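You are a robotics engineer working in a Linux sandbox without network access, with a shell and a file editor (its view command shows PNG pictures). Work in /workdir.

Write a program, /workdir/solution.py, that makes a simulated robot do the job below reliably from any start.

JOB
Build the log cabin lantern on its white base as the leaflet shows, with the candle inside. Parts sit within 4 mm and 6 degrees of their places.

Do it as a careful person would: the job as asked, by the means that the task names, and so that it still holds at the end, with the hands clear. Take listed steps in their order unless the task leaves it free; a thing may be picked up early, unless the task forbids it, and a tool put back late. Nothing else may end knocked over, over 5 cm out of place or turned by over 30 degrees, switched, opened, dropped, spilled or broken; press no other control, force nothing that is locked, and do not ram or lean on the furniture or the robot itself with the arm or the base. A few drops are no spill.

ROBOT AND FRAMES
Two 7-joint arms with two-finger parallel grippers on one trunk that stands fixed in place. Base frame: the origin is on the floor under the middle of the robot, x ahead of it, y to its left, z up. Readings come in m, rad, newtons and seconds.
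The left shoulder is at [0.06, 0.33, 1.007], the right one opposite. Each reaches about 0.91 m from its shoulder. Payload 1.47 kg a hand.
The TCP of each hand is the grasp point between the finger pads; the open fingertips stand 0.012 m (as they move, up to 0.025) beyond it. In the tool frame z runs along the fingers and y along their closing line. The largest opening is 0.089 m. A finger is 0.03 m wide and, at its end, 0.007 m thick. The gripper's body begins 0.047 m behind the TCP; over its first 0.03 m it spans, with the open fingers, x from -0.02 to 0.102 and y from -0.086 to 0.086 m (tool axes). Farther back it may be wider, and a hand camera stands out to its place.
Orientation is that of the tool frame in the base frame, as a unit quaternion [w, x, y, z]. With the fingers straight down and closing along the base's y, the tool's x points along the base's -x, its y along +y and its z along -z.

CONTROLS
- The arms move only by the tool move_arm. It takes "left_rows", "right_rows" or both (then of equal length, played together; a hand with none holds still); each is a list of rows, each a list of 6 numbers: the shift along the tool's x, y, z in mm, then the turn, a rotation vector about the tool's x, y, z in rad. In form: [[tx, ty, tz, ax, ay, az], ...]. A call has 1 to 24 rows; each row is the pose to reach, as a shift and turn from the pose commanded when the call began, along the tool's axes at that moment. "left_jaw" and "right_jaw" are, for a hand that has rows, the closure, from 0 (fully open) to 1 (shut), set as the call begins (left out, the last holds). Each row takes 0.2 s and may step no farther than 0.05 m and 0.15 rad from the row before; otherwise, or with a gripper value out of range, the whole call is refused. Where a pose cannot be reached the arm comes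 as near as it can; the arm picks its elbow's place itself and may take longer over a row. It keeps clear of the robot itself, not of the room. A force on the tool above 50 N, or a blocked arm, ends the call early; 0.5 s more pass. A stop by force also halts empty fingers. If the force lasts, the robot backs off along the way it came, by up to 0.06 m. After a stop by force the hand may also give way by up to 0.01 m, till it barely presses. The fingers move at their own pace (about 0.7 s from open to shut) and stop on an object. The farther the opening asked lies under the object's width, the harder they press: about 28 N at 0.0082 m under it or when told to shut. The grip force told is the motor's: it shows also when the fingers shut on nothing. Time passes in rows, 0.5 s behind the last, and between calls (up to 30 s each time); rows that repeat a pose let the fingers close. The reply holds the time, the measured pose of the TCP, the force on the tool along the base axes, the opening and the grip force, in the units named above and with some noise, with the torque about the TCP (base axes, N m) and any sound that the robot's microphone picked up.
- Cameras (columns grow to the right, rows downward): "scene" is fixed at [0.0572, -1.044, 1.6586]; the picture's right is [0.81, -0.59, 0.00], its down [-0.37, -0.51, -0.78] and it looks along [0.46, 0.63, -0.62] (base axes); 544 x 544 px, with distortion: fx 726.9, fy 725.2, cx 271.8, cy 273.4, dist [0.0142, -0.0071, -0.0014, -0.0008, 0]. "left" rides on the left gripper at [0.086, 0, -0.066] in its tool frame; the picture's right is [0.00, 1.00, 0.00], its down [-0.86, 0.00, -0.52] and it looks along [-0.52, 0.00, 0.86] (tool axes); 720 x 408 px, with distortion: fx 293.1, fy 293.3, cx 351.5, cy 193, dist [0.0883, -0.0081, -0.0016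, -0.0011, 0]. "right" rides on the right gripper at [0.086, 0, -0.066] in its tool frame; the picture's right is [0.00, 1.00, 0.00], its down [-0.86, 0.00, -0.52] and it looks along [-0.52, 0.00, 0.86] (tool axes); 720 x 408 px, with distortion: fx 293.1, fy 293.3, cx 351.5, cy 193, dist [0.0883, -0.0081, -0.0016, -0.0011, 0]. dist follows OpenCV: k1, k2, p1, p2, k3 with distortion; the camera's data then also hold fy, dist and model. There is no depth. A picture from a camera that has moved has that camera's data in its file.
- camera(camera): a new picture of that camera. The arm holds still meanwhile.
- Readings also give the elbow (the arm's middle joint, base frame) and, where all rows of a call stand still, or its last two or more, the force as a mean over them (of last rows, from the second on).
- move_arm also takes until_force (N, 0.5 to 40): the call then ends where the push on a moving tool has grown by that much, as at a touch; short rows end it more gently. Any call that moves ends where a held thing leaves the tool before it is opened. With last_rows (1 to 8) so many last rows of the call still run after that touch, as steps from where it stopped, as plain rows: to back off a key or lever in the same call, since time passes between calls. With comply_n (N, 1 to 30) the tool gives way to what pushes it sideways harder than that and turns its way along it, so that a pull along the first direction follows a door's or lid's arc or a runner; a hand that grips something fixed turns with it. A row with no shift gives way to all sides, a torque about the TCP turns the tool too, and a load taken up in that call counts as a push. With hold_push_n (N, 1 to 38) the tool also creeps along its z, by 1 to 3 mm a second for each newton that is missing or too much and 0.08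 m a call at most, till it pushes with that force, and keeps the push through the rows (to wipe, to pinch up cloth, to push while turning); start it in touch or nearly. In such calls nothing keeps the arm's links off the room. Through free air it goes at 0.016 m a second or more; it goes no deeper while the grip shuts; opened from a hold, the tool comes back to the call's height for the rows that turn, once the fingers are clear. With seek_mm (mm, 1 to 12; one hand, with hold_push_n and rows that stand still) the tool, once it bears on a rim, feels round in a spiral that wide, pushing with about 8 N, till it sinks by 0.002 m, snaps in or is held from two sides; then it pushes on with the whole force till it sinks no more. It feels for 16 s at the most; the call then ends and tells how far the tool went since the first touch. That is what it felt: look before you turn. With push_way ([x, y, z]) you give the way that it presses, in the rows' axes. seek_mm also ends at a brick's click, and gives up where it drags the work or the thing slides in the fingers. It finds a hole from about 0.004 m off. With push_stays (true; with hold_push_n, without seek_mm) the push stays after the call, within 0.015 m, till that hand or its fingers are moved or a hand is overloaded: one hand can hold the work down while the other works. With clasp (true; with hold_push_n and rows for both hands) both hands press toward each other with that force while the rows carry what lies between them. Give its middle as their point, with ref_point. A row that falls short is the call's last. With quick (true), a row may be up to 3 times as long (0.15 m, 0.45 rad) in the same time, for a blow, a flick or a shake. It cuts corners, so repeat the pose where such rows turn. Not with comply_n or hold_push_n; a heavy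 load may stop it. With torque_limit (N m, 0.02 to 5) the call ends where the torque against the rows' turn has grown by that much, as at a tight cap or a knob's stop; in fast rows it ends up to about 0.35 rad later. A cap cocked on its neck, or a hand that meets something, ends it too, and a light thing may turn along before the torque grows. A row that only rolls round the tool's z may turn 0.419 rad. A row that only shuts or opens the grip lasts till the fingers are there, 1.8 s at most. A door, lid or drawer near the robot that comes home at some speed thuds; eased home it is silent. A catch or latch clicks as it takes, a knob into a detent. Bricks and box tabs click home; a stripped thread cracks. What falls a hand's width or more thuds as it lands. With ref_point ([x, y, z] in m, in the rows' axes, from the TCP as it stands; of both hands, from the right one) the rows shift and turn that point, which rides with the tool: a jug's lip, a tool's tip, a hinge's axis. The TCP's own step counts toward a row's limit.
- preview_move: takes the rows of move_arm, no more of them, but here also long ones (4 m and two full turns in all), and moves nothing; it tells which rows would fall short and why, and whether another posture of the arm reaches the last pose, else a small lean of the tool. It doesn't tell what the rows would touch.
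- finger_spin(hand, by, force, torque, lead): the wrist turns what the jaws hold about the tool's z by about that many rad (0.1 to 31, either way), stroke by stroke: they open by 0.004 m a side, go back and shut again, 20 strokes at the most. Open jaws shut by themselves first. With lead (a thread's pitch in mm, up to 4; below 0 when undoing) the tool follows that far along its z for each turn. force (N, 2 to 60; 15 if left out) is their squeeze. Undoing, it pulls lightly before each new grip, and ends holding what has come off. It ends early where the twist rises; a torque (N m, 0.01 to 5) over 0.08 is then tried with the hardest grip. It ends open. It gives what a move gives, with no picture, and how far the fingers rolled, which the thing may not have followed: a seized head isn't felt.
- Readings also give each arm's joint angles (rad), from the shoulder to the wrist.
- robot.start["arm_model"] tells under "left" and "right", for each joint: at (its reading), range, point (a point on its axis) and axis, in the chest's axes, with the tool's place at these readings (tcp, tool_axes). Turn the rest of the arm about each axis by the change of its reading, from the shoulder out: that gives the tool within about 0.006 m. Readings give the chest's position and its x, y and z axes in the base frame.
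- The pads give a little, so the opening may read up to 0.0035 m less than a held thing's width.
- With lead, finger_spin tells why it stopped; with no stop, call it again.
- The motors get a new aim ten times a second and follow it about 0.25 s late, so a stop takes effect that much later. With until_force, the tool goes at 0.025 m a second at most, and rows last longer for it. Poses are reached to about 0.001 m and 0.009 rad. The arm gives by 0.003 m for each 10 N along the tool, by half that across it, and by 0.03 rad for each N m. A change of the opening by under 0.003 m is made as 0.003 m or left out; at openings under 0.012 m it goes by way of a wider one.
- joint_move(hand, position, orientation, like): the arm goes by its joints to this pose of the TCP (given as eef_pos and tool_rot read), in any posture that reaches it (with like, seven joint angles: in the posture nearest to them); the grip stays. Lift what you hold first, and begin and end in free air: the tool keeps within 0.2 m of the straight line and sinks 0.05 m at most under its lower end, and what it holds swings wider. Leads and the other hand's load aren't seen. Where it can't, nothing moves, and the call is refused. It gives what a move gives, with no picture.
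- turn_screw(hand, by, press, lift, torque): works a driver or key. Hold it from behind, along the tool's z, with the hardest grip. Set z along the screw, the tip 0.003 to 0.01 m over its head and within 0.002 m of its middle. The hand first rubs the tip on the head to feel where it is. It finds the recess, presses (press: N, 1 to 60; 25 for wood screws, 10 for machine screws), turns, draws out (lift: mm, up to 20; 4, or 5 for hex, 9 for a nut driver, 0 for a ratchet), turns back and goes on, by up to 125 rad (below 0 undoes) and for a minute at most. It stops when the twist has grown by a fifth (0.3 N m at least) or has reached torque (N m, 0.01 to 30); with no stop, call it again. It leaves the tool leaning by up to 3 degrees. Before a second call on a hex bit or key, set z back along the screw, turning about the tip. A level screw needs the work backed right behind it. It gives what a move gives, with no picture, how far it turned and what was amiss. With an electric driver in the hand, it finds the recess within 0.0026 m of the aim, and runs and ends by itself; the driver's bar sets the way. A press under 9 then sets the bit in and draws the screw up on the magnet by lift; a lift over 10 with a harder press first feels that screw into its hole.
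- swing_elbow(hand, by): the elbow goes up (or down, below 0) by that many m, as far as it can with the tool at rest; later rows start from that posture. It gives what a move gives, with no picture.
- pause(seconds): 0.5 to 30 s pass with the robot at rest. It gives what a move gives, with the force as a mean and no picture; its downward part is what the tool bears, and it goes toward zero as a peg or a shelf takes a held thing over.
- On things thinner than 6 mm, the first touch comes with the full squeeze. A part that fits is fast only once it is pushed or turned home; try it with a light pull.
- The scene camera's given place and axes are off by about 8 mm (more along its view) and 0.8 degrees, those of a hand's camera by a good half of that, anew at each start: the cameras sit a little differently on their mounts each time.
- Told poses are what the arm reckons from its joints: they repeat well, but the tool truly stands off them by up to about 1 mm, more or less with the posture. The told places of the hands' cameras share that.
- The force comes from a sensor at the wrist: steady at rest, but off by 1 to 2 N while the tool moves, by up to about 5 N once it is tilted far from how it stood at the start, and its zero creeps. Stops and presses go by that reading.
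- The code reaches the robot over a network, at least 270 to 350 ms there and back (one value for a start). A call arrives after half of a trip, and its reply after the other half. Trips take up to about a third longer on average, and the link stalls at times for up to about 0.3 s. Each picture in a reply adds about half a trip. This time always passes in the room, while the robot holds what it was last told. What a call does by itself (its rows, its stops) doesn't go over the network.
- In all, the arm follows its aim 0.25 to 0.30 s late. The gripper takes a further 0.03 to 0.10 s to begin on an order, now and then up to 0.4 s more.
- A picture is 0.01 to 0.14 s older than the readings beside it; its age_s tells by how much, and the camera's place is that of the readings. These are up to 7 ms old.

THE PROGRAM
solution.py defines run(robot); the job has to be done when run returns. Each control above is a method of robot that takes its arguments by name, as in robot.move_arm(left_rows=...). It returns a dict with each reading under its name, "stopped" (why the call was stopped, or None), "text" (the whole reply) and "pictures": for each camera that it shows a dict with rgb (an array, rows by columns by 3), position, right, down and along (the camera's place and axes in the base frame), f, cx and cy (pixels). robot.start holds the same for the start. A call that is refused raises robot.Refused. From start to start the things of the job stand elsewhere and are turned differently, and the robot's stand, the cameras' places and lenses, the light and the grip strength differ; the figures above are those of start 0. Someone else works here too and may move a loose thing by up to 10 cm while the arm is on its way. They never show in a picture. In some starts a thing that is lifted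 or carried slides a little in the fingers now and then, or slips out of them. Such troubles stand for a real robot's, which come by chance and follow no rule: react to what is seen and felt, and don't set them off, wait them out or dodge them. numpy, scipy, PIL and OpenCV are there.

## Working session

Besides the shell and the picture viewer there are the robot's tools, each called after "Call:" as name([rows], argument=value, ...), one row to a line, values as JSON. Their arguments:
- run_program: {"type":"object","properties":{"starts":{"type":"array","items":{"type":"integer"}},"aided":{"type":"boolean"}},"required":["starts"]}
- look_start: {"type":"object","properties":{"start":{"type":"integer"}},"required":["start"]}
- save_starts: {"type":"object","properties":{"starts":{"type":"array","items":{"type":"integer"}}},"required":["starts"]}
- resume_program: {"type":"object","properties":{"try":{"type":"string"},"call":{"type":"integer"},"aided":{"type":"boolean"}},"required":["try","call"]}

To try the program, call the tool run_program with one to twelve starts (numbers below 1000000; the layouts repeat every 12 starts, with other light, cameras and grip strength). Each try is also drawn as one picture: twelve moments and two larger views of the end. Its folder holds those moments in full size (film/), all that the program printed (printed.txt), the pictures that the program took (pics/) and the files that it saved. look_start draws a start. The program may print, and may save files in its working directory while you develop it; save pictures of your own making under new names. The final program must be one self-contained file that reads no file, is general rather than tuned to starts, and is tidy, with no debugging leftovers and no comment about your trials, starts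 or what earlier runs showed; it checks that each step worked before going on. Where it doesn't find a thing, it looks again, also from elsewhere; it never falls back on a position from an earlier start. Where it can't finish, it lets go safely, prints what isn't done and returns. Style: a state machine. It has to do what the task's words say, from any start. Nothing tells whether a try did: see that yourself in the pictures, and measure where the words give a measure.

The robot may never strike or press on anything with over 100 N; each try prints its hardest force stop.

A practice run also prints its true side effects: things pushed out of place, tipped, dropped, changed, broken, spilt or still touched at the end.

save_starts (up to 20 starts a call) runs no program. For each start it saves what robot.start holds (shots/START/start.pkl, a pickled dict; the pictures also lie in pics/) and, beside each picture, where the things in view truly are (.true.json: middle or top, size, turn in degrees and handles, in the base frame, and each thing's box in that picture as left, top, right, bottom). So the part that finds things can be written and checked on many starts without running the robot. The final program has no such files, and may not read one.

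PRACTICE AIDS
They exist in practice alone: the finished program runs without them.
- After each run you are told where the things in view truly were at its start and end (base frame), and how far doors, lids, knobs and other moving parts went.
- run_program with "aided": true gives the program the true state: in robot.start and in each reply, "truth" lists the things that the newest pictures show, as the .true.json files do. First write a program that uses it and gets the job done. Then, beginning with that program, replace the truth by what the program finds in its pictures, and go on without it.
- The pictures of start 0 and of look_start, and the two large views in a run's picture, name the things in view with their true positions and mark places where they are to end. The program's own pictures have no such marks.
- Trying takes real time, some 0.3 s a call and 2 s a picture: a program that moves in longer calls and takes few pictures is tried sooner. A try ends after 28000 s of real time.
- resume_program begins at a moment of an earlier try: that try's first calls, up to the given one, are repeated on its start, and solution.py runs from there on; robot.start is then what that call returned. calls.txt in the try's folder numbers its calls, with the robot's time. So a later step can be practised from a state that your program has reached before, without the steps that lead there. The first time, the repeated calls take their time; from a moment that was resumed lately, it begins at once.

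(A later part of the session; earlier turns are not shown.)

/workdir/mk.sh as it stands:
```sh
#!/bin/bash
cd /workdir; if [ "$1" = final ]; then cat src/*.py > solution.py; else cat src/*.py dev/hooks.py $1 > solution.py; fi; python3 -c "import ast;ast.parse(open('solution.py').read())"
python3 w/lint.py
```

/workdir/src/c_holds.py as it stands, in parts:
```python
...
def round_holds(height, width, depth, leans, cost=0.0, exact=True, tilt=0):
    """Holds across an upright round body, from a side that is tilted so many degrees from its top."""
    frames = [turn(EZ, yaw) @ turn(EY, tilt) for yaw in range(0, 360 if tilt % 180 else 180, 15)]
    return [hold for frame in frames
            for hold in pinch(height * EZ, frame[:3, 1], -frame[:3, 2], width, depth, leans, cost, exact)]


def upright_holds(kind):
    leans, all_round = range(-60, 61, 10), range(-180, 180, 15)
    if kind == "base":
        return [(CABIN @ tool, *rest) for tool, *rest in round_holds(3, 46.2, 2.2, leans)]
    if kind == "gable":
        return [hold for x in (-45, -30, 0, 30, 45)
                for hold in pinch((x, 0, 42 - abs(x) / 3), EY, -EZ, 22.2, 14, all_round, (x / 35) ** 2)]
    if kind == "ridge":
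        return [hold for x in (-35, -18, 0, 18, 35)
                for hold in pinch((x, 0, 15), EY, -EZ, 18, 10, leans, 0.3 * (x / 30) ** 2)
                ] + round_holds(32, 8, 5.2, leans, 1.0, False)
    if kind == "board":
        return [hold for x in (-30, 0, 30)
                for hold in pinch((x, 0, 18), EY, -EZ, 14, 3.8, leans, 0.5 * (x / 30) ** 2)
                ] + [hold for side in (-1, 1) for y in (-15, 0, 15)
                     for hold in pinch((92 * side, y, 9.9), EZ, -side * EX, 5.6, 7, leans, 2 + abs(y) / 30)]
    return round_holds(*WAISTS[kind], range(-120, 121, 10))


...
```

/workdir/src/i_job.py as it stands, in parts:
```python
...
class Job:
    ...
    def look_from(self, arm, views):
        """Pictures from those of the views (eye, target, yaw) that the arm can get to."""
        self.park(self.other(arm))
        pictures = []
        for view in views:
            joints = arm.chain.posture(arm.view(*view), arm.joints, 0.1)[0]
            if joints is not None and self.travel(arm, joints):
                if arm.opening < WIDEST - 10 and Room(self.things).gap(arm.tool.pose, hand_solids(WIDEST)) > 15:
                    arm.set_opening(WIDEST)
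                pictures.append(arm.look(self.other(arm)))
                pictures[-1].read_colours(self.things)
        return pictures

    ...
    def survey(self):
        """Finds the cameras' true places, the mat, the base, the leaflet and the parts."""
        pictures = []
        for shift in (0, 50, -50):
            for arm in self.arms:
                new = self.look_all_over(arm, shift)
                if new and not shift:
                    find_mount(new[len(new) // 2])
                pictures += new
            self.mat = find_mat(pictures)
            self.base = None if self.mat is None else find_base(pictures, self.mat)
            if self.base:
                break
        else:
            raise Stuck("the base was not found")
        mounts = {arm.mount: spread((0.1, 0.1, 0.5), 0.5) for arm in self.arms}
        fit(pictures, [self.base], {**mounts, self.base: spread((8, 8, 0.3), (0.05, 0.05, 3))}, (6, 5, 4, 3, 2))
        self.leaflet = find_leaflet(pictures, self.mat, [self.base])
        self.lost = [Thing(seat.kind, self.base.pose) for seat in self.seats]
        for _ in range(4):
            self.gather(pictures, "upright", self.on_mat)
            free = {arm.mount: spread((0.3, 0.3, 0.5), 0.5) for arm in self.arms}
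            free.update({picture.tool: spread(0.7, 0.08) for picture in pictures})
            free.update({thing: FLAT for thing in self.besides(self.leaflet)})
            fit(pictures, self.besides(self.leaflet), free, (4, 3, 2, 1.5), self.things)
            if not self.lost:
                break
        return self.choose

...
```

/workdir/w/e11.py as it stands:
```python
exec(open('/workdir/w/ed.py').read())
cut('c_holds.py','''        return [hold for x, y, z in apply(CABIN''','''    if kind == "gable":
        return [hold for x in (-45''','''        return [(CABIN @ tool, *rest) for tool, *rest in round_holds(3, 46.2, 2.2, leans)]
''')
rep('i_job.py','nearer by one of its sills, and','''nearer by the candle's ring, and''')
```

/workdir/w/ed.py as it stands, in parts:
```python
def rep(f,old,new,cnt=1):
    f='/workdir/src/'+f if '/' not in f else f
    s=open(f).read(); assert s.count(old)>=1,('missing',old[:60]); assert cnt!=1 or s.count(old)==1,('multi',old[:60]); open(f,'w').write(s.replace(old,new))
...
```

```bash
cd /workdir; for s in 16 17 20; do echo == $s; grep -A4 -E "SLIDE" runs/029_start$s/log.txt | grep -E "move" | cut -c1-150; grep -E "PUSH|BASE|plan base|lose|gather" runs/029_start$s/log.txt | cut -c1-170; done; python3 w/sum.py 027 | cut -c1-200; sed -n 1,34p runs/028_start19/log.txt | cut -c1-200
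```

```text
== 16
  82  25     move r 7 [714.8 -11.1 783.4] F [ 0.6  0.3 -0.3] w54.7 
  84  26     move r 1 [714.5 -10.9 783.7] F [ 1.   0.3 -0.3] w45.9 
  89  27     move r 21 [812.8 -28.3 783.3] F [-2.8  0.7  0.2] w45.9 
  90  28     move r 1 [814.1 -28.  783.5] F [ 0.4  0.4 -0.2] w55.8 
 119  41     move r 7 [812.6 -29.6 782.5] F [ 0.2 -0.1 -0.1] w55.8 
 121  42     move r 1 [812.6 -29.3 783.8] F [0.4 0.4 2.3] w44.5 
 125  43     move r 19 [723.2 -10.5 783.5] F [ 4.4 -0.7  1. ] w44.5 
 127  44     move r 1 [722.6  -9.5 783. ] F [ 0.4 -0.2  0.3] w55.1 
  47  20   gather upright 18
  47  20   gather upright [('short log', array([ 596.3, -405.8,  750.5]), array([-0., -0.,  1.]), 'e0.83 c0.91')]
  47  20   PUSH [717.6 -35.6 740. ] [817.6 -52.7 740. ]
 107  36   plan base [816.  -53.3 740. ] STAGE [726.  -33.3 740. ] right z [ 6.  1. -8.] [ 6.  1. -8.] w 46.2 at [-24.1  -3.3  43.7] cost 1.4 cpu 0.1
== 17
  78  25     move l 7 [711.8  -4.  782.5] F [-1.1 -0.7 -1.3] w54.7 
  80  26     move l 1 [712.   -4.3 783.7] F [-1.1 -1.4  1. ] w46.1 
  85  27     move l 21 [810.2   1.7 783.4] F [-7.3  0.3  4. ] w46.1 
  87  28     move l 1 [810.2   1.7 783.3] F [-1.2 -0.6 -1.7] w55.6 
 120  43     move r 7 [809.8  -2.2 782.8] F [ 0.3 -0.1 -0.6] w54.7 
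 122  44     move r 1 [809.6  -1.4 783.6] F [ 0.2  0.5 -0.7] w44.4 
 126  45     move r 16 [731.2  -2.7 783.4] F [4.3 0.6 1.8] w44.4 
 128  46     move r 1 [730.9  -2.7 783.1] F [ 0.3  0.2 -0.6] w55.2 
  40  20   gather upright 18
  40  20   gather upright [('short log', array([ 574.7, -302.2,  750.7]), array([-0.,  0.,  1.]), 'e0.77 c0.89')]
  40  20   PUSH [716.1 -30.7 740.1] [816.1 -24.4 740.1]
 105  37   plan base [815.  -24.9 740.1] STAGE [735.  -24.9 740.1] right z [ 6.  2. -8.] [ 6.  2. -8.] w 46.2 at [-24.1  -3.3  43.7] cost 1.0 cpu 0.2
== 20
  78  25     move r 7 [726.3 -23.8 783.5] F [ 0.3 -0.5 -0.1] w54.8 
  80  26     move r 1 [725.4 -22.8 783.8] F [-0.2  1.7 -0.2] w44.5 
  83  27     move r 8 [759.3 -32.9 783.7] F [-5.3 -0.5  3.7] w44.5 
  85  28     move r 1 [759.3 -33.  783.6] F [ 0.  -0.1 -0.1] w55.3 
 116  42     move r 7 [760.2 -35.4 783.4] F [-0.1 -0.2  0.2] w54.8 
 118  43     move r 1 [759.8 -35.2 784. ] F [-0.5  0.3  2.3] w44.5 
 120  44     move r 6 [730.9 -35.7 783.8] F [2.8 0.1 1.9] w44.5 
 123  45     move r 1 [730.8 -35.7 783.7] F [-0.2 -0.2  0. ] w55.3 
  42  20   gather upright 18
  42  20   gather upright [('short log', array([ 610.3, -300.9,  750.7]), array([0., 0., 1.]), 'e0.71 c0.88')]
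  42  20   PUSH [722.1 -49.9 740.5] [757.1 -59.2 740.5]
 104  37   plan base [756.2 -60.3 740.5] STAGE [726.2 -60.3 740.5] right z [ 3.  1. -9.] [ 3.  1. -9.] w 46.2 at [-25.9   3.4  43.1] cost 0.5 cpu 0.2
== 027_start12 1100 483  The lantern is built.
   234 98 plan short log [ 582.7 -290.4 739.7] final [710.7 -92.8 766.9] right z [ 2. -0. -10.] [ 2. 0. -10.] w 22.8 at [-3.1 -0. 28.5] cost 0
     249 105 join r 0 [ 685.3 -161.3 834.2] F [-1.6 2.4 -2.4] w0.0 stopped (right hand): the held thing left the tool; the commanded pose is now the measured
     249 105 DROPPED
     288 120 gather piled [('short log', ([ 692.7, -185.7, 766.9]), ([ 0. , -0.2, 1. ]), 'e0.81 c0.89')]
  1012 448 plan tree [ 536. -522.5 739.9] final [ 664.1 -164.6 756.3] right z [ -0. 2. -10.] [ -0. 2. -10.] w 34 at [ 0.8 -2.9 57.7] cost 0.3 
    1023 453 see tree e0.10 c-0.17 s0.93 moved [ 28.8 -52. 0. 0.1 -0.1 1.7] 
    1023 453 lose tree [ 564.8 -574.5 740. ]
    1032 458 gather upright [('tree', ([ 579.5, -608.6, 780.8]), ([0., 0., 1.]), 'e0.79 c0.75')]
   worst seat 1.5 inspected 1.6
== 027_start16 1030 464  The lantern is built.
     0 0 REFUSED joint_move it found no way there; nothing moved
      heights 5.6 0.6  611 273  gable [ 84
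   676 301 plan ridge [ 600.1 -340.1 740. ] final [718.3 -10.2 862. ] right z [ 2. 4. -9.] [ 0. 5. -9.] w 18 at [-5.3 -0. 34.1] cost 0.5 cpu 0
     702 314 see ridge e0.63 c0.81 s1.55 moved [-0.1 1.3 -0. 3.4 0.1 -0.1] 
      heights 9.6 -0.5  994 451  tree [ 592
   worst seat 1.2 inspected 1.5
== 027_start18  988 447  The lantern is built.
   646 291 plan ridge [ 639.4 -339.9 740. ] final [736.9 1.5 861.6] right z [ 0. 8. -6.] [-0. 8. -6.] w 18 at [-25.7 -0. 32.5] cost 1.2 cpu 0.
     671 304 see ridge e0.84 c0.75 s1.58 moved [-0.5 -0.5 -3.8 -0.5 1.5 0. ] 
   801 366 plan board [ 752.9 -338.4 739.2] final [696.4 -1.1 847.6] right z [ 0. 2. -10.] [ 5. 2. -8.] w 14.0 at [-0.6 -0. 41.4] cost 0.2 cpu
     824 377 see board e0.97 c0.61 s0.65 moved [ 0.5 -0.2 -5.4 0.2 0.6 0. ] 
   worst seat 1.4 inspected 1.4
== 027_start19 1010 467  The lantern is built.
   435 197 plan pale log [592.9 233.1 740. ] final [772.5 -41.8 799.6] right z [ 1. 6. -8.] [ 1. 6. -8.] w 22.8 at [-25.6 1.8 31.8] cost 1.2 c
     454 207 see pale log e0.79 c0.54 s0.78 moved [-1.4 0.1 3.1 0.2 0.9 -0.5] 
      heights 3.3 3.3 3.4  472 214  pale log [
     477 218 seated pale log [ 2.2 0.1 0.2 0.1 -0. 0.1]
   617 282 plan ridge [ 879.1 -295.8 739.9] STAGE [ 600. -340. 740.] right z [ 6. -1. -8.] [ 6. 0. -8.] w 8 at [-2.7 -4.7 55.6] cost 5.9 cpu 0
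     642 292 see ridge e0.50 c0.65 s0.56 moved [-1. -0.7 3.4 -2.9 1.8 -0.1] 
      heights 6.2  654 298  ridge [ 87
     654 299 see ridge e0.67 c0.67 s0.52 moved [-0.1 -1.9 -3.5 -0.8 1.3 -1. ] 
   816 380 plan board [ 747.8 -346.1 740.1] final [681.8 -41.2 847.5] right z [ -0. 2. -10.] [ 5. 2. -8.] w 14.0 at [ 0.6 0. 41.4] cost 0.3 cp
     816 380 REFUSED joint_move it found no way there; nothing moved
      heights 9.8 -0.0  974 454  tree [ 548
   worst seat 2.2 inspected 2.2
   0   0 SURVEY
   3   1     join r 0 [ 449.5 -450.5  980.5] F [ 0.1 -0.1 -0.1] w88.9 
   9   2     join l 0 [496.1 299.6 954.4] F [-1.7 -0.7  0.3] w88.9 
  13   4     join l 0 [692.7 420.9 912.1] F [-0.5 -2.9 -0.5] w88.9 
  18   6     join l 0 [649.1 386.8 952.2] F [-1.8 -0.5  0.8] w88.9 
  21   8     join l 0 [635.4 125.  911.8] F [-1.6 -1.9  0.4] w88.9 
  25  10     join l 0 [450.5 450.4 979.5] F [0.  0.4 0. ] w88.9 
  28  11     join r 0 [ 496.4 -369.9  954.2] F [-0.4  0.1 -0.3] w88.9 
  33  13     join r 0 [ 692.6 -491.6  942.5] F [-0.1 -0.2 -0.6] w88.9 
  34  14     join r 0 [ 693.  -490.9  912.2] F [-0.3 -0.1 -0.6] w88.9 
  36  16     join r 0 [ 692.4 -492.1  943. ] F [-0.1 -0.4 -0.4] w88.9 
  40  17     join r 0 [ 648.7 -456.7  952.6] F [-0.5  0.1 -0.4] w88.9 
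  43  19     join r 0 [ 635.8 -196.7  911.4] F [-0.6 -0.2 -0.6] w88.9 
  43  20   gather upright 14
  43  20   gather upright 4
  43  20   gather upright []
  43  20   gather upright []
  43  20   survey 18 ['tree'] [918.8  72.2] [array([ 6.8,  1.1, -1.7,  0.2,  0.2,  0. ]), array([-3.2, -2.7,  6.6,  0.3,  0.4, -0.5])] cpu 29.5
  43  20 SEARCH
  73  21     join r 0 [637.1 -92.4 964.5] F [-0.6 -0.3 -0.6] w88.9 
  79  23     join r 0 [ 684.3 -207.8  925.4] F [ 0.1 -0.2 -0.7] w88.9 
  83  25     join r 0 [ 560.4 -136.4  900.9] F [-0.3 -0.4 -0.8] w88.9 
  87  27     join r 0 [ 449.6 -449.9  980.8] F [ 0.   0.5 -0.5] w88.9 
  91  28     join l 0 [637.  -41.4 963.8] F [-1.9 -0.8  0.8] w88.9 
  96  30     join l 0 [684.7  75.3 925.9] F [-0.6 -3.2 -0.5] w88.9 
 103  32     join l 0 [560.7   4.5 900.7] F [-2.2 -2.7  0.5] w88.9 
 103  33   gather upright [('tree', array([ 573.2, -558.3,  781. ]), array([ 0., -0.,  1.]), 'e0.56 c0.61')]
 103  33   PUSH [721.8 -65.6 740.3] [756.8 -70.1 740.3]
 103  33 APPROACH
 110  34     join l 0 [450.4 449.5 980.6] F [ 0.5  0.  -0.3] w88.9 
 111  35     move r 1 [ 449.9 -449.8  980.5] F [-0.1  0.2 -0.4] w31.6 
 115  36     join r 0 [ 720.3 -110.2  814.6] F [-0.3  0.  -0.4] w31.6 
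 115  37   see base e0.95 c0.72 s0.79 moved [ 0.3  0.2 -0.   0.   0.  -0.1] slack [ 0.5 -0.  -0.3]
 115  37 SLIDE
```

```bash
cd /workdir; cat > w/e12.py <<'E'
exec(open('/workdir/w/ed.py').read())
rep('c_holds.py','round_holds(3, 46.2, 2.2, leans)','round_holds(3, 45.8, 2.2, leans)')
rep('i_job.py','''        pictures = []
        for shift in (0, 50, -50):
            for arm in self.arms:
''','''        for shift in (0, 50, -50):
            pictures = []
            for arm in self.arms:
''')
E
python3 w/e12.py; ./mk.sh; rm -rf w/src_030; cp -r src w/src_030
```

```text
defined twice []
unused []
long [] lines 2383
```

Call:
run_program(starts=[100,101,102,103,104,105,106,107])

```text
start 100: the program ran to its end; ended at 1159 s after 522 calls; force stops 0; side effects: none; picture: runs/030_start100/film.png
truly, at the start (base frame, m): cabin base middle [0.717, -0.036, 0.755], turned -91.0 degrees; battery candle middle [0.53, 0.078, 0.758], turned -102.0 degrees; long dark log middle [0.653, 0.235, 0.751], turned -87.0 degrees; long dark log middle [0.822, 0.265, 0.751], turned -82.0 degrees; short log middle [0.601, -0.228, 0.751], turned 9.0 degrees; short log middle [0.575, -0.28, 0.751], turned 1.0 degrees; long pale log middle [0.546, 0.215, 0.751], turned -92.0 degrees; long pale log middle [0.706, 0.234, 0.751], turned -90.0 degrees; short log middle [0.6, -0.338, 0.751], turned 12.0 degrees; short log middle [0.596, -0.405, 0.751], turned -3.0 degrees; long pale log middle [0.597, 0.237, 0.751], turned -95.0 degrees; long pale log middle [0.751, 0.235, 0.751], turned -90.0 degrees; gable middle [0.606, 0.37, 0.773], turned -4.0 degrees; gable middle [0.843, -0.51, 0.773], turned -11.0 degrees; ridge beam middle [0.916, -0.255,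 0.76], turned -109.0 degrees; roof board middle [0.551, -0.084, 0.751], turned -90.0 degrees
truly, at the end (base frame, m): cabin base middle [0.717, -0.036, 0.755], turned -91.0 degrees; battery candle middle [0.718, -0.011, 0.774], turned -104.0 degrees; long dark log middle [0.768, -0.012, 0.767], turned -92.0 degrees; long dark log middle [0.668, -0.01, 0.767], turned -92.0 degrees; short log middle [0.721, 0.059, 0.778], turned -2.0 degrees; short log middle [0.716, -0.081, 0.778], turned -1.0 degrees; long pale log middle [0.768, -0.012, 0.789], turned -92.0 degrees; long pale log middle [0.668, -0.01, 0.81], turned -91.0 degrees; short log middle [0.716, -0.081, 0.8], turned -1.0 degrees; short log middle [0.72, 0.059, 0.8], turned -1.0 degrees; long pale log middle [0.768, -0.012, 0.81], turned -91.0 degrees; long pale log middle [0.668, -0.009, 0.789], turned -92.0 degrees; gable middle [0.72, 0.059, 0.844], turned -1.0 degrees; gable middle [0.717, -0.081, 0.844], turned 179.0 degrees; ridge beam middle [0.718, -0.01, 0.881], turned -91.0 degrees; roof board middle [0.767, -0.012, 0.857], turned -91.0 degrees
The lantern is built.

start 101: the program ran to its end; ended at 1081 s after 494 calls; force stops 0; side effects: none; picture: runs/030_start101/film.png
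truly, at the start (base frame, m): cabin base middle [0.716, -0.031, 0.755], turned -87.0 degrees; battery candle middle [0.586, 0.087, 0.758], turned -88.0 degrees; long dark log middle [0.646, 0.253, 0.751], turned -85.0 degrees; long dark log middle [0.816, 0.274, 0.751], turned -92.0 degrees; short log middle [0.6, -0.24, 0.751], turned 0.0 degrees; short log middle [0.575, -0.302, 0.751], turned 2.0 degrees; long pale log middle [0.532, 0.245, 0.751], turned -101.0 degrees; long pale log middle [0.697, 0.235, 0.751], turned -90.0 degrees; short log middle [0.606, -0.36, 0.751], turned -4.0 degrees; short log middle [0.606, -0.407, 0.751], turned -3.0 degrees; long pale log middle [0.593, 0.24, 0.751], turned -87.0 degrees; long pale log middle [0.745, 0.239, 0.751], turned -90.0 degrees; gable middle [0.603, 0.399, 0.773], turned -14.0 degrees; gable middle [0.763, -0.511, 0.773], turned -18.0 degrees; ridge beam middle [0.918, -0.303, 0.76], turned -56.0 degrees; roof board middle [0.559, -0.103, 0.751], turned -84.0 degrees
truly, at the end (base frame, m): cabin base middle [0.716, -0.031, 0.755], turned -87.0 degrees; battery candle middle [0.714, -0.006, 0.774], turned -85.0 degrees; long dark log middle [0.765, -0.004, 0.767], turned -87.0 degrees; long dark log middle [0.665, -0.008, 0.767], turned -87.0 degrees; short log middle [0.712, 0.064, 0.778], turned 2.0 degrees; long pale log middle [0.765, -0.004, 0.81], turned -88.0 degrees; long pale log middle [0.766, -0.004, 0.789], turned -87.0 degrees; short log middle [0.718, -0.076, 0.778], turned 2.0 degrees; short log middle [0.718, -0.076, 0.8], turned 2.0 degrees; long pale log middle [0.665, -0.008, 0.81], turned -88.0 degrees; long pale log middle [0.666, -0.008, 0.789], turned -87.0 degrees; gable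 middle [0.712, 0.064, 0.844], turned 2.0 degrees; gable middle [0.718, -0.076, 0.844], turned 3.0 degrees; ridge beam middle [0.715, -0.005, 0.881], turned -88.0 degrees; roof board middle [0.667, -0.008, 0.857], turned -87.0 degrees; roof board middle [0.763, -0.004, 0.857], turned -87.0 degrees
The lantern is built.

start 102: the program ran to its end; ended at 1018 s after 450 calls; force stops 0; side effects: none; picture: runs/030_start102/film.png
truly, at the start (base frame, m): cabin base middle [0.738, -0.024, 0.755], turned -87.0 degrees; battery candle middle [0.581, 0.064, 0.758], turned -101.0 degrees; long dark log middle [0.64, 0.238, 0.751], turned -93.0 degrees; long dark log middle [0.815, 0.259, 0.751], turned -96.0 degrees; short log middle [0.6, -0.238, 0.751], turned 4.0 degrees; short log middle [0.61, -0.29, 0.751], turned 7.0 degrees; long pale log middle [0.513, 0.171, 0.751], turned -93.0 degrees; long pale log middle [0.707, 0.241, 0.751], turned -87.0 degrees; short log middle [0.612, -0.347, 0.751], turned -3.0 degrees; short log middle [0.61, -0.415, 0.751], turned 1.0 degrees; long pale log middle [0.584, 0.245, 0.751], turned -92.0 degrees; long pale log middle [0.754, 0.253, 0.751], turned -91.0 degrees; gable middle [0.631, 0.389, 0.773], turned -15.0 degrees; gable middle [0.737, -0.48, 0.773], turned 9.0 degrees; ridge beam middle [0.829, -0.323, 0.76], turned -93.0 degrees; roof board middle [0.555, -0.099, 0.751], turned -89.0 degrees
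truly, at the end (base frame, m): cabin base middle [0.738, -0.024, 0.755], turned -87.0 degrees; battery candle middle [0.737, 0.001, 0.774], turned -98.0 degrees; long dark log middle [0.787, 0.003, 0.767], turned -87.0 degrees; long dark log middle [0.687, -0.002, 0.767], turned -87.0 degrees; short log middle [0.734, 0.07, 0.778], turned 3.0 degrees; long pale log middle [0.687, -0.002, 0.81], turned -87.0 degrees; long pale log middle [0.688, -0.002, 0.789], turned -87.0 degrees; short log middle [0.733, 0.071, 0.8], turned 2.0 degrees; long pale log middle [0.788, 0.002, 0.789], turned -87.0 degrees; long pale log middle [0.787, 0.003, 0.81], turned -87.0 degrees; gable middle [0.733, 0.071, 0.844], turned 3.0 degrees; gable middle [0.741, -0.069, 0.844], turned 3.0 degrees; ridge beam middle [0.737, 0.001, 0.881], turned -87.0 degrees; roof board middle [0.785, 0.003, 0.857], turned -87.0 degrees; roof board middle [0.689, -0.001, 0.857], turned -87.0 degrees; chimney middle [0.737, 0.001, 0.905], turned -80.0 degrees
The lantern is built.

start 103: the program ran to its end; ended at 1659 s after 717 calls; force stops 0; side effects: none; picture: runs/030_start103/film.png
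truly, at the start (base frame, m): cabin base middle [0.721, -0.065, 0.755], turned -91.0 degrees; battery candle middle [0.575, 0.059, 0.758], turned -71.0 degrees; long dark log middle [0.654, 0.218, 0.751], turned -92.0 degrees; long dark log middle [0.819, 0.198, 0.751], turned -104.0 degrees; short log middle [0.572, -0.244, 0.751], turned -4.0 degrees; short log middle [0.6, -0.295, 0.751], turned 0.0 degrees; long pale log middle [0.545, 0.224, 0.751], turned -90.0 degrees; long pale log middle [0.698, 0.235, 0.751], turned -90.0 degrees; short log middle [0.594, -0.35, 0.751], turned 5.0 degrees; short log middle [0.596, -0.416, 0.751], turned 2.0 degrees; long pale log middle [0.593, 0.234, 0.751], turned -93.0 degrees; long pale log middle [0.75, 0.241, 0.751], turned -85.0 degrees; gable middle [0.601, 0.397, 0.773], turned -5.0 degrees; gable middle [0.759, -0.495, 0.773], turned -5.0 degrees; ridge beam middle [0.877, -0.295, 0.76], turned -69.0 degrees; roof board middle [0.553, -0.09, 0.751], turned -94.0 degrees
truly, at the end (base frame, m): cabin base middle [0.767, -0.069, 0.755], turned -77.0 degrees; long dark log middle [0.811, -0.033, 0.767], turned -77.0 degrees; long dark log middle [0.714, -0.056, 0.767], turned -77.0 degrees; short log middle [0.778, -0.113, 0.778], turned 13.0 degrees; short log middle [0.747, 0.024, 0.778], turned 14.0 degrees; long pale log middle [0.811, -0.033, 0.81], turned -77.0 degrees; long pale log middle [0.714, -0.057, 0.789], turned -77.0 degrees; short log middle [0.747, 0.023, 0.8], turned 14.0 degrees; short log middle [0.778, -0.114, 0.8], turned 14.0 degrees; long pale log middle [0.811, -0.033, 0.789], turned -77.0 degrees; long pale log middle [0.714, -0.057, 0.81], turned -77.0 degrees; gable middle [0.746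, 0.023, 0.844], turned 13.0 degrees; gable middle [0.778, -0.113, 0.844], turned -167.0 degrees; ridge beam middle [0.762, -0.044, 0.881], turned -77.0 degrees; roof board middle [0.809, -0.034, 0.857], turned -77.0 degrees; roof board middle [0.715, -0.054, 0.857], turned -77.0 degrees
The lantern is built.

start 104: the program ran to its end; ended at 1189 s after 530 calls; force stops 0; side effects: none; picture: runs/030_start104/film.png
truly, at the start (base frame, m): cabin base middle [0.721, -0.05, 0.755], turned -92.0 degrees; battery candle middle [0.562, 0.072, 0.758], turned -109.0 degrees; long dark log middle [0.654, 0.257, 0.751], turned -87.0 degrees; long dark log middle [0.863, 0.173, 0.751], turned -87.0 degrees; short log middle [0.594, -0.235, 0.751], turned 1.0 degrees; short log middle [0.61, -0.301, 0.751], turned -7.0 degrees; long pale log middle [0.528, 0.223, 0.751], turned -87.0 degrees; long pale log middle [0.704, 0.243, 0.751], turned -87.0 degrees; short log middle [0.582, -0.358, 0.751], turned -4.0 degrees; short log middle [0.601, -0.411, 0.751], turned -4.0 degrees; long pale log middle [0.604, 0.222, 0.751], turned -94.0 degrees; long pale log middle [0.761, 0.224, 0.751], turned -95.0 degrees; gable middle [0.632, 0.396, 0.773], turned -6.0 degrees; gable middle [0.764, -0.498, 0.773], turned -18.0 degrees; ridge beam middle [0.879, -0.287, 0.76], turned -66.0 degrees; roof board middle [0.549, -0.074, 0.751], turned -96.0 degrees
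truly, at the end (base frame, m): cabin base middle [0.721, -0.05, 0.755], turned -93.0 degrees; battery candle middle [0.722, -0.026, 0.774], turned -112.0 degrees; long dark log middle [0.673, -0.023, 0.767], turned 87.0 degrees; long dark log middle [0.773, -0.027, 0.767], turned -93.0 degrees; short log middle [0.72, -0.095, 0.778], turned -2.0 degrees; short log middle [0.727, 0.045, 0.778], turned -3.0 degrees; long pale log middle [0.673, -0.023, 0.789], turned -93.0 degrees; long pale log middle [0.673, -0.023, 0.81], turned -92.0 degrees; short log middle [0.726, 0.044, 0.8], turned -3.0 degrees; long pale log middle [0.773, -0.028, 0.789], turned -92.0 degrees; long pale log middle [0.773, -0.028, 0.81], turned -92.0 degrees; gable middle [0.726, 0.045, 0.844], turned -3.0 degrees; gable middle [0.72, -0.095, 0.844], turned -2.0 degrees; ridge beam middle [0.723, -0.025, 0.881], turned -92.0 degrees; roof board middle [0.771, -0.027, 0.857], turned -92.0 degrees; roof board middle [0.675, -0.023, 0.857], turned -92.0 degrees
The lantern is built.

start 105: the program ran to its end; ended at 1010 s after 465 calls; force stops 0; side effects: none; picture: runs/030_start105/film.png
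truly, at the start (base frame, m): cabin base middle [0.716, -0.047, 0.755], turned -91.0 degrees; battery candle middle [0.528, 0.092, 0.758], turned -77.0 degrees; long dark log middle [0.645, 0.228, 0.751], turned -93.0 degrees; long dark log middle [0.897, 0.22, 0.751], turned -85.0 degrees; short log middle [0.617, -0.24, 0.751], turned 4.0 degrees; short log middle [0.59, -0.301, 0.751], turned -2.0 degrees; long pale log middle [0.519, 0.258, 0.751], turned -96.0 degrees; long pale log middle [0.697, 0.235, 0.751], turned -90.0 degrees; short log middle [0.59, -0.353, 0.751], turned -4.0 degrees; short log middle [0.611, -0.407, 0.751], turned 2.0 degrees; long pale log middle [0.586, 0.256, 0.751], turned -85.0 degrees; long pale log middle [0.792, 0.222, 0.751], turned -72.0 degrees; gable middle [0.596, 0.418, 0.773], turned 22.0 degrees; gable middle [0.788, -0.5, 0.773], turned -26.0 degrees; ridge beam middle [0.86, -0.292, 0.76], turned -90.0 degrees; roof board middle [0.57, -0.054, 0.751], turned -89.0 degrees
truly, at the end (base frame, m): cabin base middle [0.716, -0.047, 0.755], turned -91.0 degrees; battery candle middle [0.717, -0.022, 0.774], turned -79.0 degrees; long dark log middle [0.767, -0.023, 0.767], turned -91.0 degrees; long dark log middle [0.667, -0.021, 0.767], turned -91.0 degrees; short log middle [0.719, 0.048, 0.778], turned -1.0 degrees; short log middle [0.716, -0.091, 0.778], turned -1.0 degrees; long pale log middle [0.767, -0.022, 0.81], turned -91.0 degrees; long pale log middle [0.667, -0.02, 0.789], turned -91.0 degrees; short log middle [0.719, 0.049, 0.8], turned -1.0 degrees; short log middle [0.716, -0.091, 0.8], turned -1.0 degrees; long pale log middle [0.768, -0.022, 0.789], turned -91.0 degrees; long pale log middle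 [0.667, -0.021, 0.81], turned -92.0 degrees; gable middle [0.72, 0.048, 0.844], turned -1.0 degrees; gable middle [0.716, -0.092, 0.844], turned -1.0 degrees; ridge beam middle [0.717, -0.021, 0.881], turned -91.0 degrees; roof board middle [0.67, -0.021, 0.857], turned -91.0 degrees
The lantern is built.

start 106: the program ran to its end; ended at 1046 s after 465 calls; force stops 0; side effects: none; picture: runs/030_start106/film.png
truly, at the start (base frame, m): cabin base middle [0.707, -0.03, 0.755], turned -90.0 degrees; battery candle middle [0.521, 0.09, 0.758], turned -88.0 degrees; long dark log middle [0.657, 0.231, 0.751], turned -89.0 degrees; long dark log middle [0.803, 0.232, 0.751], turned -84.0 degrees; short log middle [0.606, -0.229, 0.751], turned -8.0 degrees; short log middle [0.59, -0.286, 0.751], turned -5.0 degrees; long pale log middle [0.538, 0.226, 0.751], turned -96.0 degrees; long pale log middle [0.697, 0.235, 0.751], turned -90.0 degrees; short log middle [0.602, -0.364, 0.751], turned -2.0 degrees; short log middle [0.603, -0.412, 0.751], turned -2.0 degrees; long pale log middle [0.59, 0.238, 0.751], turned -89.0 degrees; long pale log middle [0.751, 0.235, 0.751], turned -90.0 degrees; gable middle [0.598, 0.402, 0.773], turned -23.0 degrees; gable middle [0.749, -0.511, 0.773], turned 11.0 degrees; ridge beam middle [0.877, -0.289, 0.76], turned -67.0 degrees; roof board middle [0.557, -0.082, 0.751], turned -91.0 degrees
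truly, at the end (base frame, m): cabin base middle [0.707, -0.03, 0.755], turned -90.0 degrees; long dark log middle [0.757, -0.005, 0.767], turned -90.0 degrees; long dark log middle [0.657, -0.004, 0.767], turned -90.0 degrees; short log middle [0.707, 0.066, 0.778], turned 0.0 degrees; short log middle [0.707, -0.074, 0.778], turned -1.0 degrees; long pale log middle [0.657, -0.005, 0.81], turned -90.0 degrees; long pale log middle [0.757, -0.004, 0.789], turned -90.0 degrees; short log middle [0.707, 0.065, 0.8], turned 0.0 degrees; short log middle [0.707, -0.075, 0.8], turned 0.0 degrees; long pale log middle [0.757, -0.004, 0.81], turned -90.0 degrees; long pale log middle [0.657, -0.004, 0.789], turned -90.0 degrees; gable middle [0.706, 0.066, 0.844], turned 0.0 degrees; gable middle [0.706, -0.074, 0.844], turned 0.0 degrees; ridge beam middle [0.706, -0.004, 0.881], turned -90.0 degrees; roof board middle [0.658, -0.003, 0.857], turned -90.0 degrees; roof board middle [0.754, -0.005, 0.857], turned -90.0 degrees
The lantern is built.

start 107: the program ran to its end; ended at 1368 s after 597 calls; force stops 0; side effects: none; picture: runs/030_start107/film.png
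truly, at the start (base frame, m): cabin base middle [0.712, -0.053, 0.755], turned -89.0 degrees; battery candle middle [0.563, 0.076, 0.758], turned -105.0 degrees; long dark log middle [0.648, 0.263, 0.751], turned -94.0 degrees; long dark log middle [0.828, 0.234, 0.751], turned -75.0 degrees; short log middle [0.6, -0.234, 0.751], turned 1.0 degrees; short log middle [0.586, -0.288, 0.751], turned 10.0 degrees; long pale log middle [0.531, 0.224, 0.751], turned -82.0 degrees; long pale log middle [0.707, 0.24, 0.751], turned -87.0 degrees; short log middle [0.604, -0.348, 0.751], turned 4.0 degrees; short log middle [0.58, -0.398, 0.751], turned 5.0 degrees; long pale log middle [0.6, 0.239, 0.751], turned -90.0 degrees; long pale log middle [0.751, 0.235, 0.751], turned -90.0 degrees; gable middle [0.63, 0.399, 0.773], turned -6.0 degrees; gable middle [0.749, -0.506, 0.773], turned -16.0 degrees; ridge beam middle [0.854, -0.337, 0.76], turned -88.0 degrees; roof board middle [0.544, -0.078, 0.751], turned -88.0 degrees
truly, at the end (base frame, m): cabin base middle [0.712, -0.048, 0.755], turned -89.0 degrees; long dark log middle [0.661, -0.024, 0.767], turned -89.0 degrees; long dark log middle [0.761, -0.022, 0.767], turned -89.0 degrees; short log middle [0.71, 0.046, 0.778], turned 1.0 degrees; long pale log middle [0.761, -0.022, 0.81], turned -89.0 degrees; long pale log middle [0.66, -0.024, 0.81], turned -89.0 degrees; short log middle [0.71, 0.047, 0.8], turned 1.0 degrees; long pale log middle [0.761, -0.023, 0.789], turned -89.0 degrees; long pale log middle [0.661, -0.025, 0.789], turned -89.0 degrees; gable middle [0.71, 0.047, 0.844], turned 1.0 degrees; gable middle [0.711, -0.093, 0.844], turned 1.0 degrees; ridge beam middle [0.711, -0.022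, 0.881], turned -89.0 degrees; roof board middle [0.759, -0.023, 0.857], turned -89.0 degrees; roof board middle [0.662, -0.022, 0.857], turned -89.0 degrees; chimney middle [0.711, -0.021, 0.905], turned -74.0 degrees; fir tree middle [0.761, -0.163, 0.797], turned -91.0 degrees
The lantern is built.
```

```bash
cd /workdir; python3 w/sum.py 030 | cut -c1-175
```

```text
== 030_start100 1158 520  The lantern is built.
   568 261 plan gable [ 843.8 -511.6 739.7] final [716.1 -81. 810.2] right z [ 5. -1. -9.] [ 5. -0. -9.] w 22.2 at [-7.7 -0. 56.9] cost 0.3 cp
     588 269 join r 0 [ 835.1 -410.3 883. ] F [1.1 5. 0.5] w0.0 stopped (right hand): the held thing left the tool; the commanded pose is now the measured
     588 269 DROPPED
     599 275 gather fallen [('gable', ([ 838.9, -547.1, 751.4]), ([0., 1., 0.]), 'e0.81 c0.62')]
   599 275 plan gable [ 841.8 -514.1 751.2] HAND [570. 168.8 858.7] right z [ 5. -0. -9.] [ 0. 3. -9.] w 66.3 at [-1.6 14.8 33.1] cost 7.2 cpu
     632 283 REFUSED joint_move it found no way there; nothing moved
     643 286 HAND_OVER
     643 287 see gable e0.98 c0.53 s0.81 moved [-0.7 -7. 0.2 -0.6 -0.2 4.4] 
   779 348 plan ridge [ 599.6 -339.9 740. ] final [718. -11.5 861.6] right z [ 2. 4. -9.] [ 0. 5. -9.] w 18 at [-5.3 -0. 34.1] cost 0.6 cpu 0.
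     797 356 join r 0 [ 596.6 -344.4 823.2] F [0.7 0.9 1.1] w0.0 stopped (right hand): the held thing left the tool; the commanded pose is now the measured
     797 356 DROPPED
     806 361 REFUSED joint_move it found no way there; nothing moved
     812 363 gather upright [('ridge', ([ 600.3, -338.3, 759.6]), ([ 0., -0., 1.]), 'e0.61 c0.81')]
      heights 1.7 1.5 1088 491  chimney [7
   worst seat 0.9 inspected 1.4
== 030_start101 1080 494  The lantern is built.
   147 59 plan dark log [816.8 273.6 739.8] final [666.2 -9.2 756.2] left z [ 2. -2. -10.] [ 3. -2. -10.] w 22.8 at [ 0.9 6. 33.1] cost 2.0 cp
     151 62 see dark log e0.11 c0.68 s0.47 moved [-9.4 33.4 -0.2 -0.2 -0.2 -0.4] 
     151 62 lose dark log [783.1 265.3 739.5]
     166 69 gather upright [('dark log', ([781.3, 230.9, 750.8]), ([ 0., -0., 1.]), 'e0.76 c0.88')]
      heights -3.1  716 329  ridge [ 91
   719 332 plan ridge [ 580. -338.8 740. ] final [714.7 -6.5 861.8] right z [ 3. 6. -8.] [-0. 6. -8.] w 18 at [ 6.3 0. 33.7] cost 0.6 cpu 0.1
     747 345 see ridge e0.61 c0.79 s1.44 moved [ 0.2 -1.3 0.3 -3.2 -0.1 -0. ] 
   worst seat 1.6 inspected 1.5
== 030_start102 1018 450  The lantern is built.
      heights 5.3 0.8  566 249  gable [ 73
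   622 276 plan ridge [ 829.2 -323.7 739.6] STAGE [ 640. -340. 740.] right z [ 3. -0. -9.] [ 3. -0. -9.] w 8 at [ 0. 0.8 55.4] cost 6.2 cpu 0.
     635 280 BASE [-10.5 -4.6 -0. -0. 0. 0.6]
   656 291 plan ridge [ 640.5 -340.2 740. ] final [733. 11.8 861.6] right z [ 0. 8. -6.] [-0. 8. -6.] w 18 at [-25.7 -0. 32.5] cost 1.2 cpu 0.
     682 304 BASE [11.9 0.2 -0. -0. 0. 0.1]
      heights 1.6 1.4  947 421  chimney [7
   worst seat 1.4 inspected 1.7
== 030_start103 1659 716  The lantern is built.
   302 138 plan pale log [749.3 241.4 739.5] final [671.4 -39.5 777.4] left z [ 0. -2. -10.] [ -0. -2. -10.] w 22.8 at [-3.1 -0. 28.5] cost 0.
     313 143 see pale log e0.37 c0.75 s0.77 moved [17.9 56.7 -0.4 0. -0.7 -0.5] 
     313 143 lose pale log [807.4 228.7 739.1]
     330 151 gather upright [('pale log', ([812.6, 191.3, 750.7]), ([-0., 0., 1.]), 'e0.72 c0.91')]
   549 253 plan gable [599.9 397. 739.8] final [723.5 29.9 810. ] left z [ 3. -0. -10.] [ 3. -0. -10.] w 22.2 at [-3.6 -0. 55.8] cost 0.2 cpu 
     572 263 see gable e0.82 c0.82 s1.00 moved [ 0.3 0.3 -5.3 0.1 -0.1 -0.1] 
   637 291 plan ridge [ 878.2 -295.3 739.2] STAGE [ 600. -340. 740.] right z [ 6. -1. -8.] [ 6. 0. -8.] w 8 at [-2.7 -4.7 55.6] cost 5.9 cpu 0
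     666 303 BASE [-5. 52.3 -0. -0. -0. 14.1]
   674 307 plan ridge [ 599.6 -339.6 740. ] final [767.8 -36.9 861.2] left z [ 3. -6. -8.] [ 1. -6. -8.] w 18 at [-41.3 -0. 33.7] cost 1.2 cpu
     704 321 BASE [0. 0. 0. 0. 0. 0.]
     711 324 BASE [0. 0. 0. 0. 0. 0.]
      heights 14.1 13.8 14.2 13.8 14.3  742 334  ridge [ 59
     742 336 BASE [0. 0. 0. 0. 0. 0.]
     748 339 BASE [0. 0. 0. 0. 0. 0.]
      heights 14.2 14.3 14.4 14.0 14.0  778 349  ridge [ 59
     778 349 PUT_BACK
     797 358 lose ridge [ 600.3 -340.5 739.2]
     811 365 REFUSED joint_move it found no way there; nothing moved
     817 367 gather upright [('ridge', ([ 600.5, -339.6, 759.5]), ([0., 0., 1.]), 'e0.65 c0.79')]
     817 367 lose gable [ 785.1 -106. 810.3]
     867 386 gather piled [('gable', ([ 806.6, -172.2, 789.2]), ([-0.3, 0. , -0.9]), 'e0.80 c0.66')]
   867 386 plan gable [748. 23. 809.9] STAGE [700. 160. 740.] left z [ 5. 1. -9.] [ 5. 0. -9.] w 22.2 at [-7.7 -0. 56.9] cost 0.9 cpu 0.1
     898 391 BASE [ 0. -7.4 -0. -0. 0. -0.1]
     924 403 lose dark log [712.2 -54.8 754.4]
     957 418 gather piled [('dark log', ([713.4, -55.7, 766.4]), ([-0. , 0.1, 1. ]), 'e0.61 c0.52')]
  1091 464 plan gable [ 795.4 -175.2 821.1] HAND [630. -31.2 908.7] right z [ 1. 0. -10.] [-1. 10. 1.] w 22.2 at [28.1 -0. 25. ] cost 15.2 cpu
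    1124 474 HAND_OVER
  1165 494 plan gable [540.7 161.2 740. ] final [ 778.4 -113.2 810.1] right z [ -0. 3. -10.] [ 2. 1. -10.] w 22.2 at [-3.6 -0. 55.8] cost 0.6 
    1187 504 see gable e0.83 c0.76 s1.00 moved [ 0.1 0.1 -5.5 0.1 -0. -0.1] 
  1329 571 plan board [552.7 -90.3 739. ] STAGE [721.8 -54.1 847.1] left z [ -0. -2. -10.] [ 6. -0. -8.] w 14.0 at [ 0.6 0. 41.4] cost 19.1 cp
    1351 581 see board e0.78 c0.64 s0.65 moved [-0.3 -0.2 -3.2 0.3 0.8 -0.2] 
  1408 607 plan board [ 746.2 -345.3 739.2] final [721.4 -53.6 847.2] right z [ 0. -2. -10.] [ 6. -0. -8.] w 14.0 at [-0.6 -0. 41.4] cost 0.2 
    1458 632 insp BAD board [-1.3 -0.9 -1.1 0.4 1.3 0. ] e0.48 c0.04 s0.07 abs 1.3
  1458 632 plan board [802.3 -35.7 846. ] final [801.8 -34.4 847.4] left z [ 6. -7. -3.] [ 6. -7. -3.] w 5.6 at [114.1 3.5 9.9] cost 3.2 cpu 0
    1488 643 see board e0.80 c0.19 s0.99 moved [ 0.2 -10. -1.7 -0.7 -0.6 4.9] 
      heights 1.7 1.5 1629 704  chimney [8
   worst seat 1.4 inspected 1.9
== 030_start104 1188 530  The lantern is built.
   111 43 plan dark log [653.8 258.1 739.5] final [773.4 -27.3 756.1] right z [ 1. 6. -8.] [ 2. 6. -8.] w 22.8 at [45.5 -4. 33.3] cost 2.1 cpu
     129 52 join r 0 [688.9 155.5 861.7] F [ 5.5 -8. -3.4] w0.0 stopped (right hand): the held thing left the tool; the commanded pose is now the measured heard: thud
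     129 52 DROPPED
     165 66 gather upright [('dark log', ([647.9, 253. , 750.9]), ([0. , 1. , 0.1]), 'e0.60 c0.82')]
   204 82 plan dark log [658.6 253.6 749.7] HAND [ 570. -206.2 861.2] right z [ 0. 8. -6.] [ 3. 7. -6.] w 21.6 at [48.1 19.6 14.3] cost 4.4 cp
     247 90 HAND_OVER
   438 184 plan pale log [703.8 244.2 739.7] final [672.9 -22.8 777.7] left z [ 0. -2. -10.] [ -0. -2. -10.] w 22.8 at [-3.1 -0. 28.5] cost 0.
     456 192 join l 0 [704.2 246.3 837.6] F [-0.3 0.7 0.4] w0.0 stopped (left hand): the held thing left the tool; the commanded pose is now the measured 
     456 192 DROPPED
     471 199 gather upright [('pale log', ([704. , 238.4, 750.9]), ([0. , 0.3, 1. ]), 'e0.70 c0.92')]
      heights 4.5 1.6 0.6  719 312  gable [632
   780 341 plan ridge [ 879.9 -286.9 739.6] STAGE [ 600. -340. 740.] right z [ 6. -1. -8.] [ 6. 0. -8.] w 8 at [-2.7 -4.7 55.6] cost 6.0 cpu 0
     805 352 see ridge e0.61 c0.69 s0.54 moved [-0.8 -2. -1.7 -3.3 1.3 -0.2] 
      heights -2.3  813 355  ridge [ 87
  1084 489 plan tree [ 544.2 -467.5 739.7] final [ 669.2 -162.1 756.2] right z [ -0. 2. -10.] [ 0. 2. -10.] w 34 at [ 0. -3. 57.7] cost 0.2 cp
    1102 497 move r 8 [ 543.4 -470.5 855.3] F [-0.4 -0.6 -0.5] w0.0 stopped in row 8 (right hand): the held thing left the tool; the commanded pose is now the
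    1102 497 DROPPED
    1114 504 BASE [0. 0. 0. 0. 0. 0.]
    1114 504 gather fallen [('tree', ([ 542.3, -402.8, 755.9]), ([ 0. , -1. , -0.2]), 'e0.71 c0.60')]
   worst seat 2.0 inspected 1.2
== 030_start105 1010 465  The lantern is built.
   144 59 plan dark log [896.8 220.4 739.6] final [666.8 -20.9 755.9] left z [ 5. -1. -9.] [ 5. -2. -9.] w 22.8 at [-30.6 -14.3 35.5] cost 10.
     155 64 lose pale log [792.6 221.7 739.6]
     155 64 see dark log e0.77 c0.76 s0.81 moved [-0.1 1. 0. 0. 0. -0.3] LOST pale log
     173 73 gather upright [('pale log', ([762. , 267.9, 750.7]), ([-0., 0., 1.]), 'e0.78 c0.92')]
   256 112 plan short log [ 590.8 -302. 739.7] final [715.5 -91.7 766.7] right z [ 2. -0. -10.] [ 2. -0. -10.] w 22.8 at [-3.1 -0. 28.5] cost 
     270 120 see short log e0.83 c0.83 s0.99 moved [ 1.3 -0.1 -4.7 -0. -10. -0.1] 
   550 254 plan gable [596.9 417.6 739.8] final [720.1 48.2 810.1] left z [ 2. 1. -10.] [ 3. -0. -10.] w 22.2 at [-3.6 -0. 55.8] cost 0.2 cpu 
     579 266 see gable e0.83 c0.81 s0.99 moved [-0.5 0.5 -8.6 0.2 -0.1 -0.1] 
   777 360 plan board [676.9 -21.6 848.1] final [759.3 -22.8 846.9] right z [3. 9. 2.] [ 3. 9. -2.] w 5.6 at [-113.6 3.1 9.9] cost 15.7 cpu 0.
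     809 375 see board e0.94 c0.42 s0.97 moved [-1.5 6.4 -1.2 -0.2 0.8 3.9] 
   worst seat 1.6 inspected 1.9
== 030_start106 1045 465  The lantern is built.
   636 282 plan ridge [ 877.5 -289.5 740.3] STAGE [ 580. -340. 740.] right z [ 6. -2. -8.] [ 2. -6. -8.] w 8 at [-3.8 -3.8 55.6] cost 6.2 cpu 
     661 292 see ridge e0.86 c0.71 s0.46 moved [-0.5 -0.2 3.9 -0.9 1.4 0. ] 
      heights 3.6  672 296  ridge [ 87
      heights 2.0 2.1 1.9  973 436  chimney [7
   976 439 plan tree [ 546.3 -519.3 740. ] final [ 658.1 -144.9 756.2] right z [ -0. 2. -10.] [ 0. 2. -10.] w 34 at [ 0. -3. 57.7] cost 0.2 cp
     999 449 see tree e0.72 c0.69 s0.95 moved [-0.3 2.7 -5.7 4.3 0.7 0.1] 
   worst seat 1.2 inspected 1.2
== 030_start107 1367 597  The lantern is built.
   122 45 plan dark log [827.5 234.2 739.2] final [762. -26.9 755.7] left z [ 3. -4. -9.] [ 2. -5. -9.] w 22.8 at [-22.8 -4. 33.7] cost 1.2 cp
     143 55 see dark log e0.86 c0.71 s0.85 moved [ 0.1 -0.7 3.9 -0.5 -0. 0.2] 
      heights 3.6 3.5 3.5  162  62  dark log [
   165 65 plan dark log [648.2 263.1 739.1] final [662. -28.1 755.6] left z [ -0. -2. -10.] [ 0. -2. -10.] w 22.8 at [ 3.1 0. 28.5] cost 0.1 c
     180 74 see dark log e0.78 c0.62 s0.86 moved [-2.1 0. 3.6 -0.1 0.2 0.1] 
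      heights 3.5 3.2 3.3  199  81  dark log [
     204 85 BASE [-2.6 -0. -0.1 0. -0. -0. ]
     204 85 see dark log e0.72 c0.64 s1.00 moved [ 3.1 0.2 -0.4 -0.1 0.2 -0.2] 
   335 145 plan pale log [751.2 235.3 739.1] final [662.5 -25.6 777.2] left z [ 0. -2. -10.] [ 0. -2. -10.] w 22.8 at [-3.1 -0. 28.5] cost 0.0
     357 156 see pale log e0.66 c0.73 s0.89 moved [ 1.6 0.1 3.7 0.6 -0.3 0.1] 
      heights 4.1 4.2 4.1 3.9 3.9  389 168  pale log [
      heights 3.9 4.0 3.6 3.6 3.8  421 181  pale log [
      heights 7.1 3.8 3.5  440 189  pale log [
   575 252 plan pale log [707.1 240.5 738.9] final [661.6 -23.3 799. ] left z [ 0. -2. -10.] [ 0. -2. -10.] w 22.8 at [-3.1 -0. 28.5] cost 0.1
     597 263 see pale log e0.68 c0.53 s0.89 moved [ 2. 0.1 3.9 0.5 -0.5 0.1] 
      heights 4.3 4.2 4.2 4.3 4.2  634 277  pale log [
      heights 4.4 4.1 4.4 4.4 4.2  666 290  pale log [
      heights 4.1 4.0 4.2 4.3 4.3  699 303  pale log [
     699 303 PUT_BACK
     712 310 lose pale log [707.7 240.1 738.9]
     727 317 gather upright [('pale log', ([708.1, 239.4, 750.6]), ([-0., 0., 1.]), 'e0.70 c0.90')]
     750 324 insp ok short log [-0.7 1.8 0.3 0.4 -0.3 0. ] e0.73 c0.46 s1.48 abs 2.9
   750 324 plan pale log [708.8 238.1 739.8] final [662.1 -22.3 798.9] left z [ 0. 0. -10.] [ -0. -0. -10.] w 22.8 at [-20. 0. 26.2] cost 0.2 
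     774 335 BASE [-0.5 -0.7 -0.6 -0. -0. 0. ]
     774 335 see pale log e0.85 c0.55 s0.89 moved [-1.6 0.2 3.5 0.7 -0. 0. ] 
      heights 3.5 3.5 3.5 3.6 3.6  808 347  pale log [
      heights 8.9 3.4 3.5  827 355  pale log [
     832 359 seated pale log [ 3. -1.6 0.1 -1. -0.1 -0.2]
     850 367 insp ok dark log [ 0.3 2.6 -0.6 -1.3 -0.1 -0.6] e0.25 c0.38 s0.64 abs 2.9
      heights 2.7 2.8 2.7  897 384  gable [629
      heights 4.1 1.7 0.6  943 404  gable [ 75
      heights 9.5 -0.6 1245 545  tree [ 626
      heights 4.2 3.9 3.6 3.4 1296 568  chimney [8
   worst seat 3.4 inspected 2.9
```

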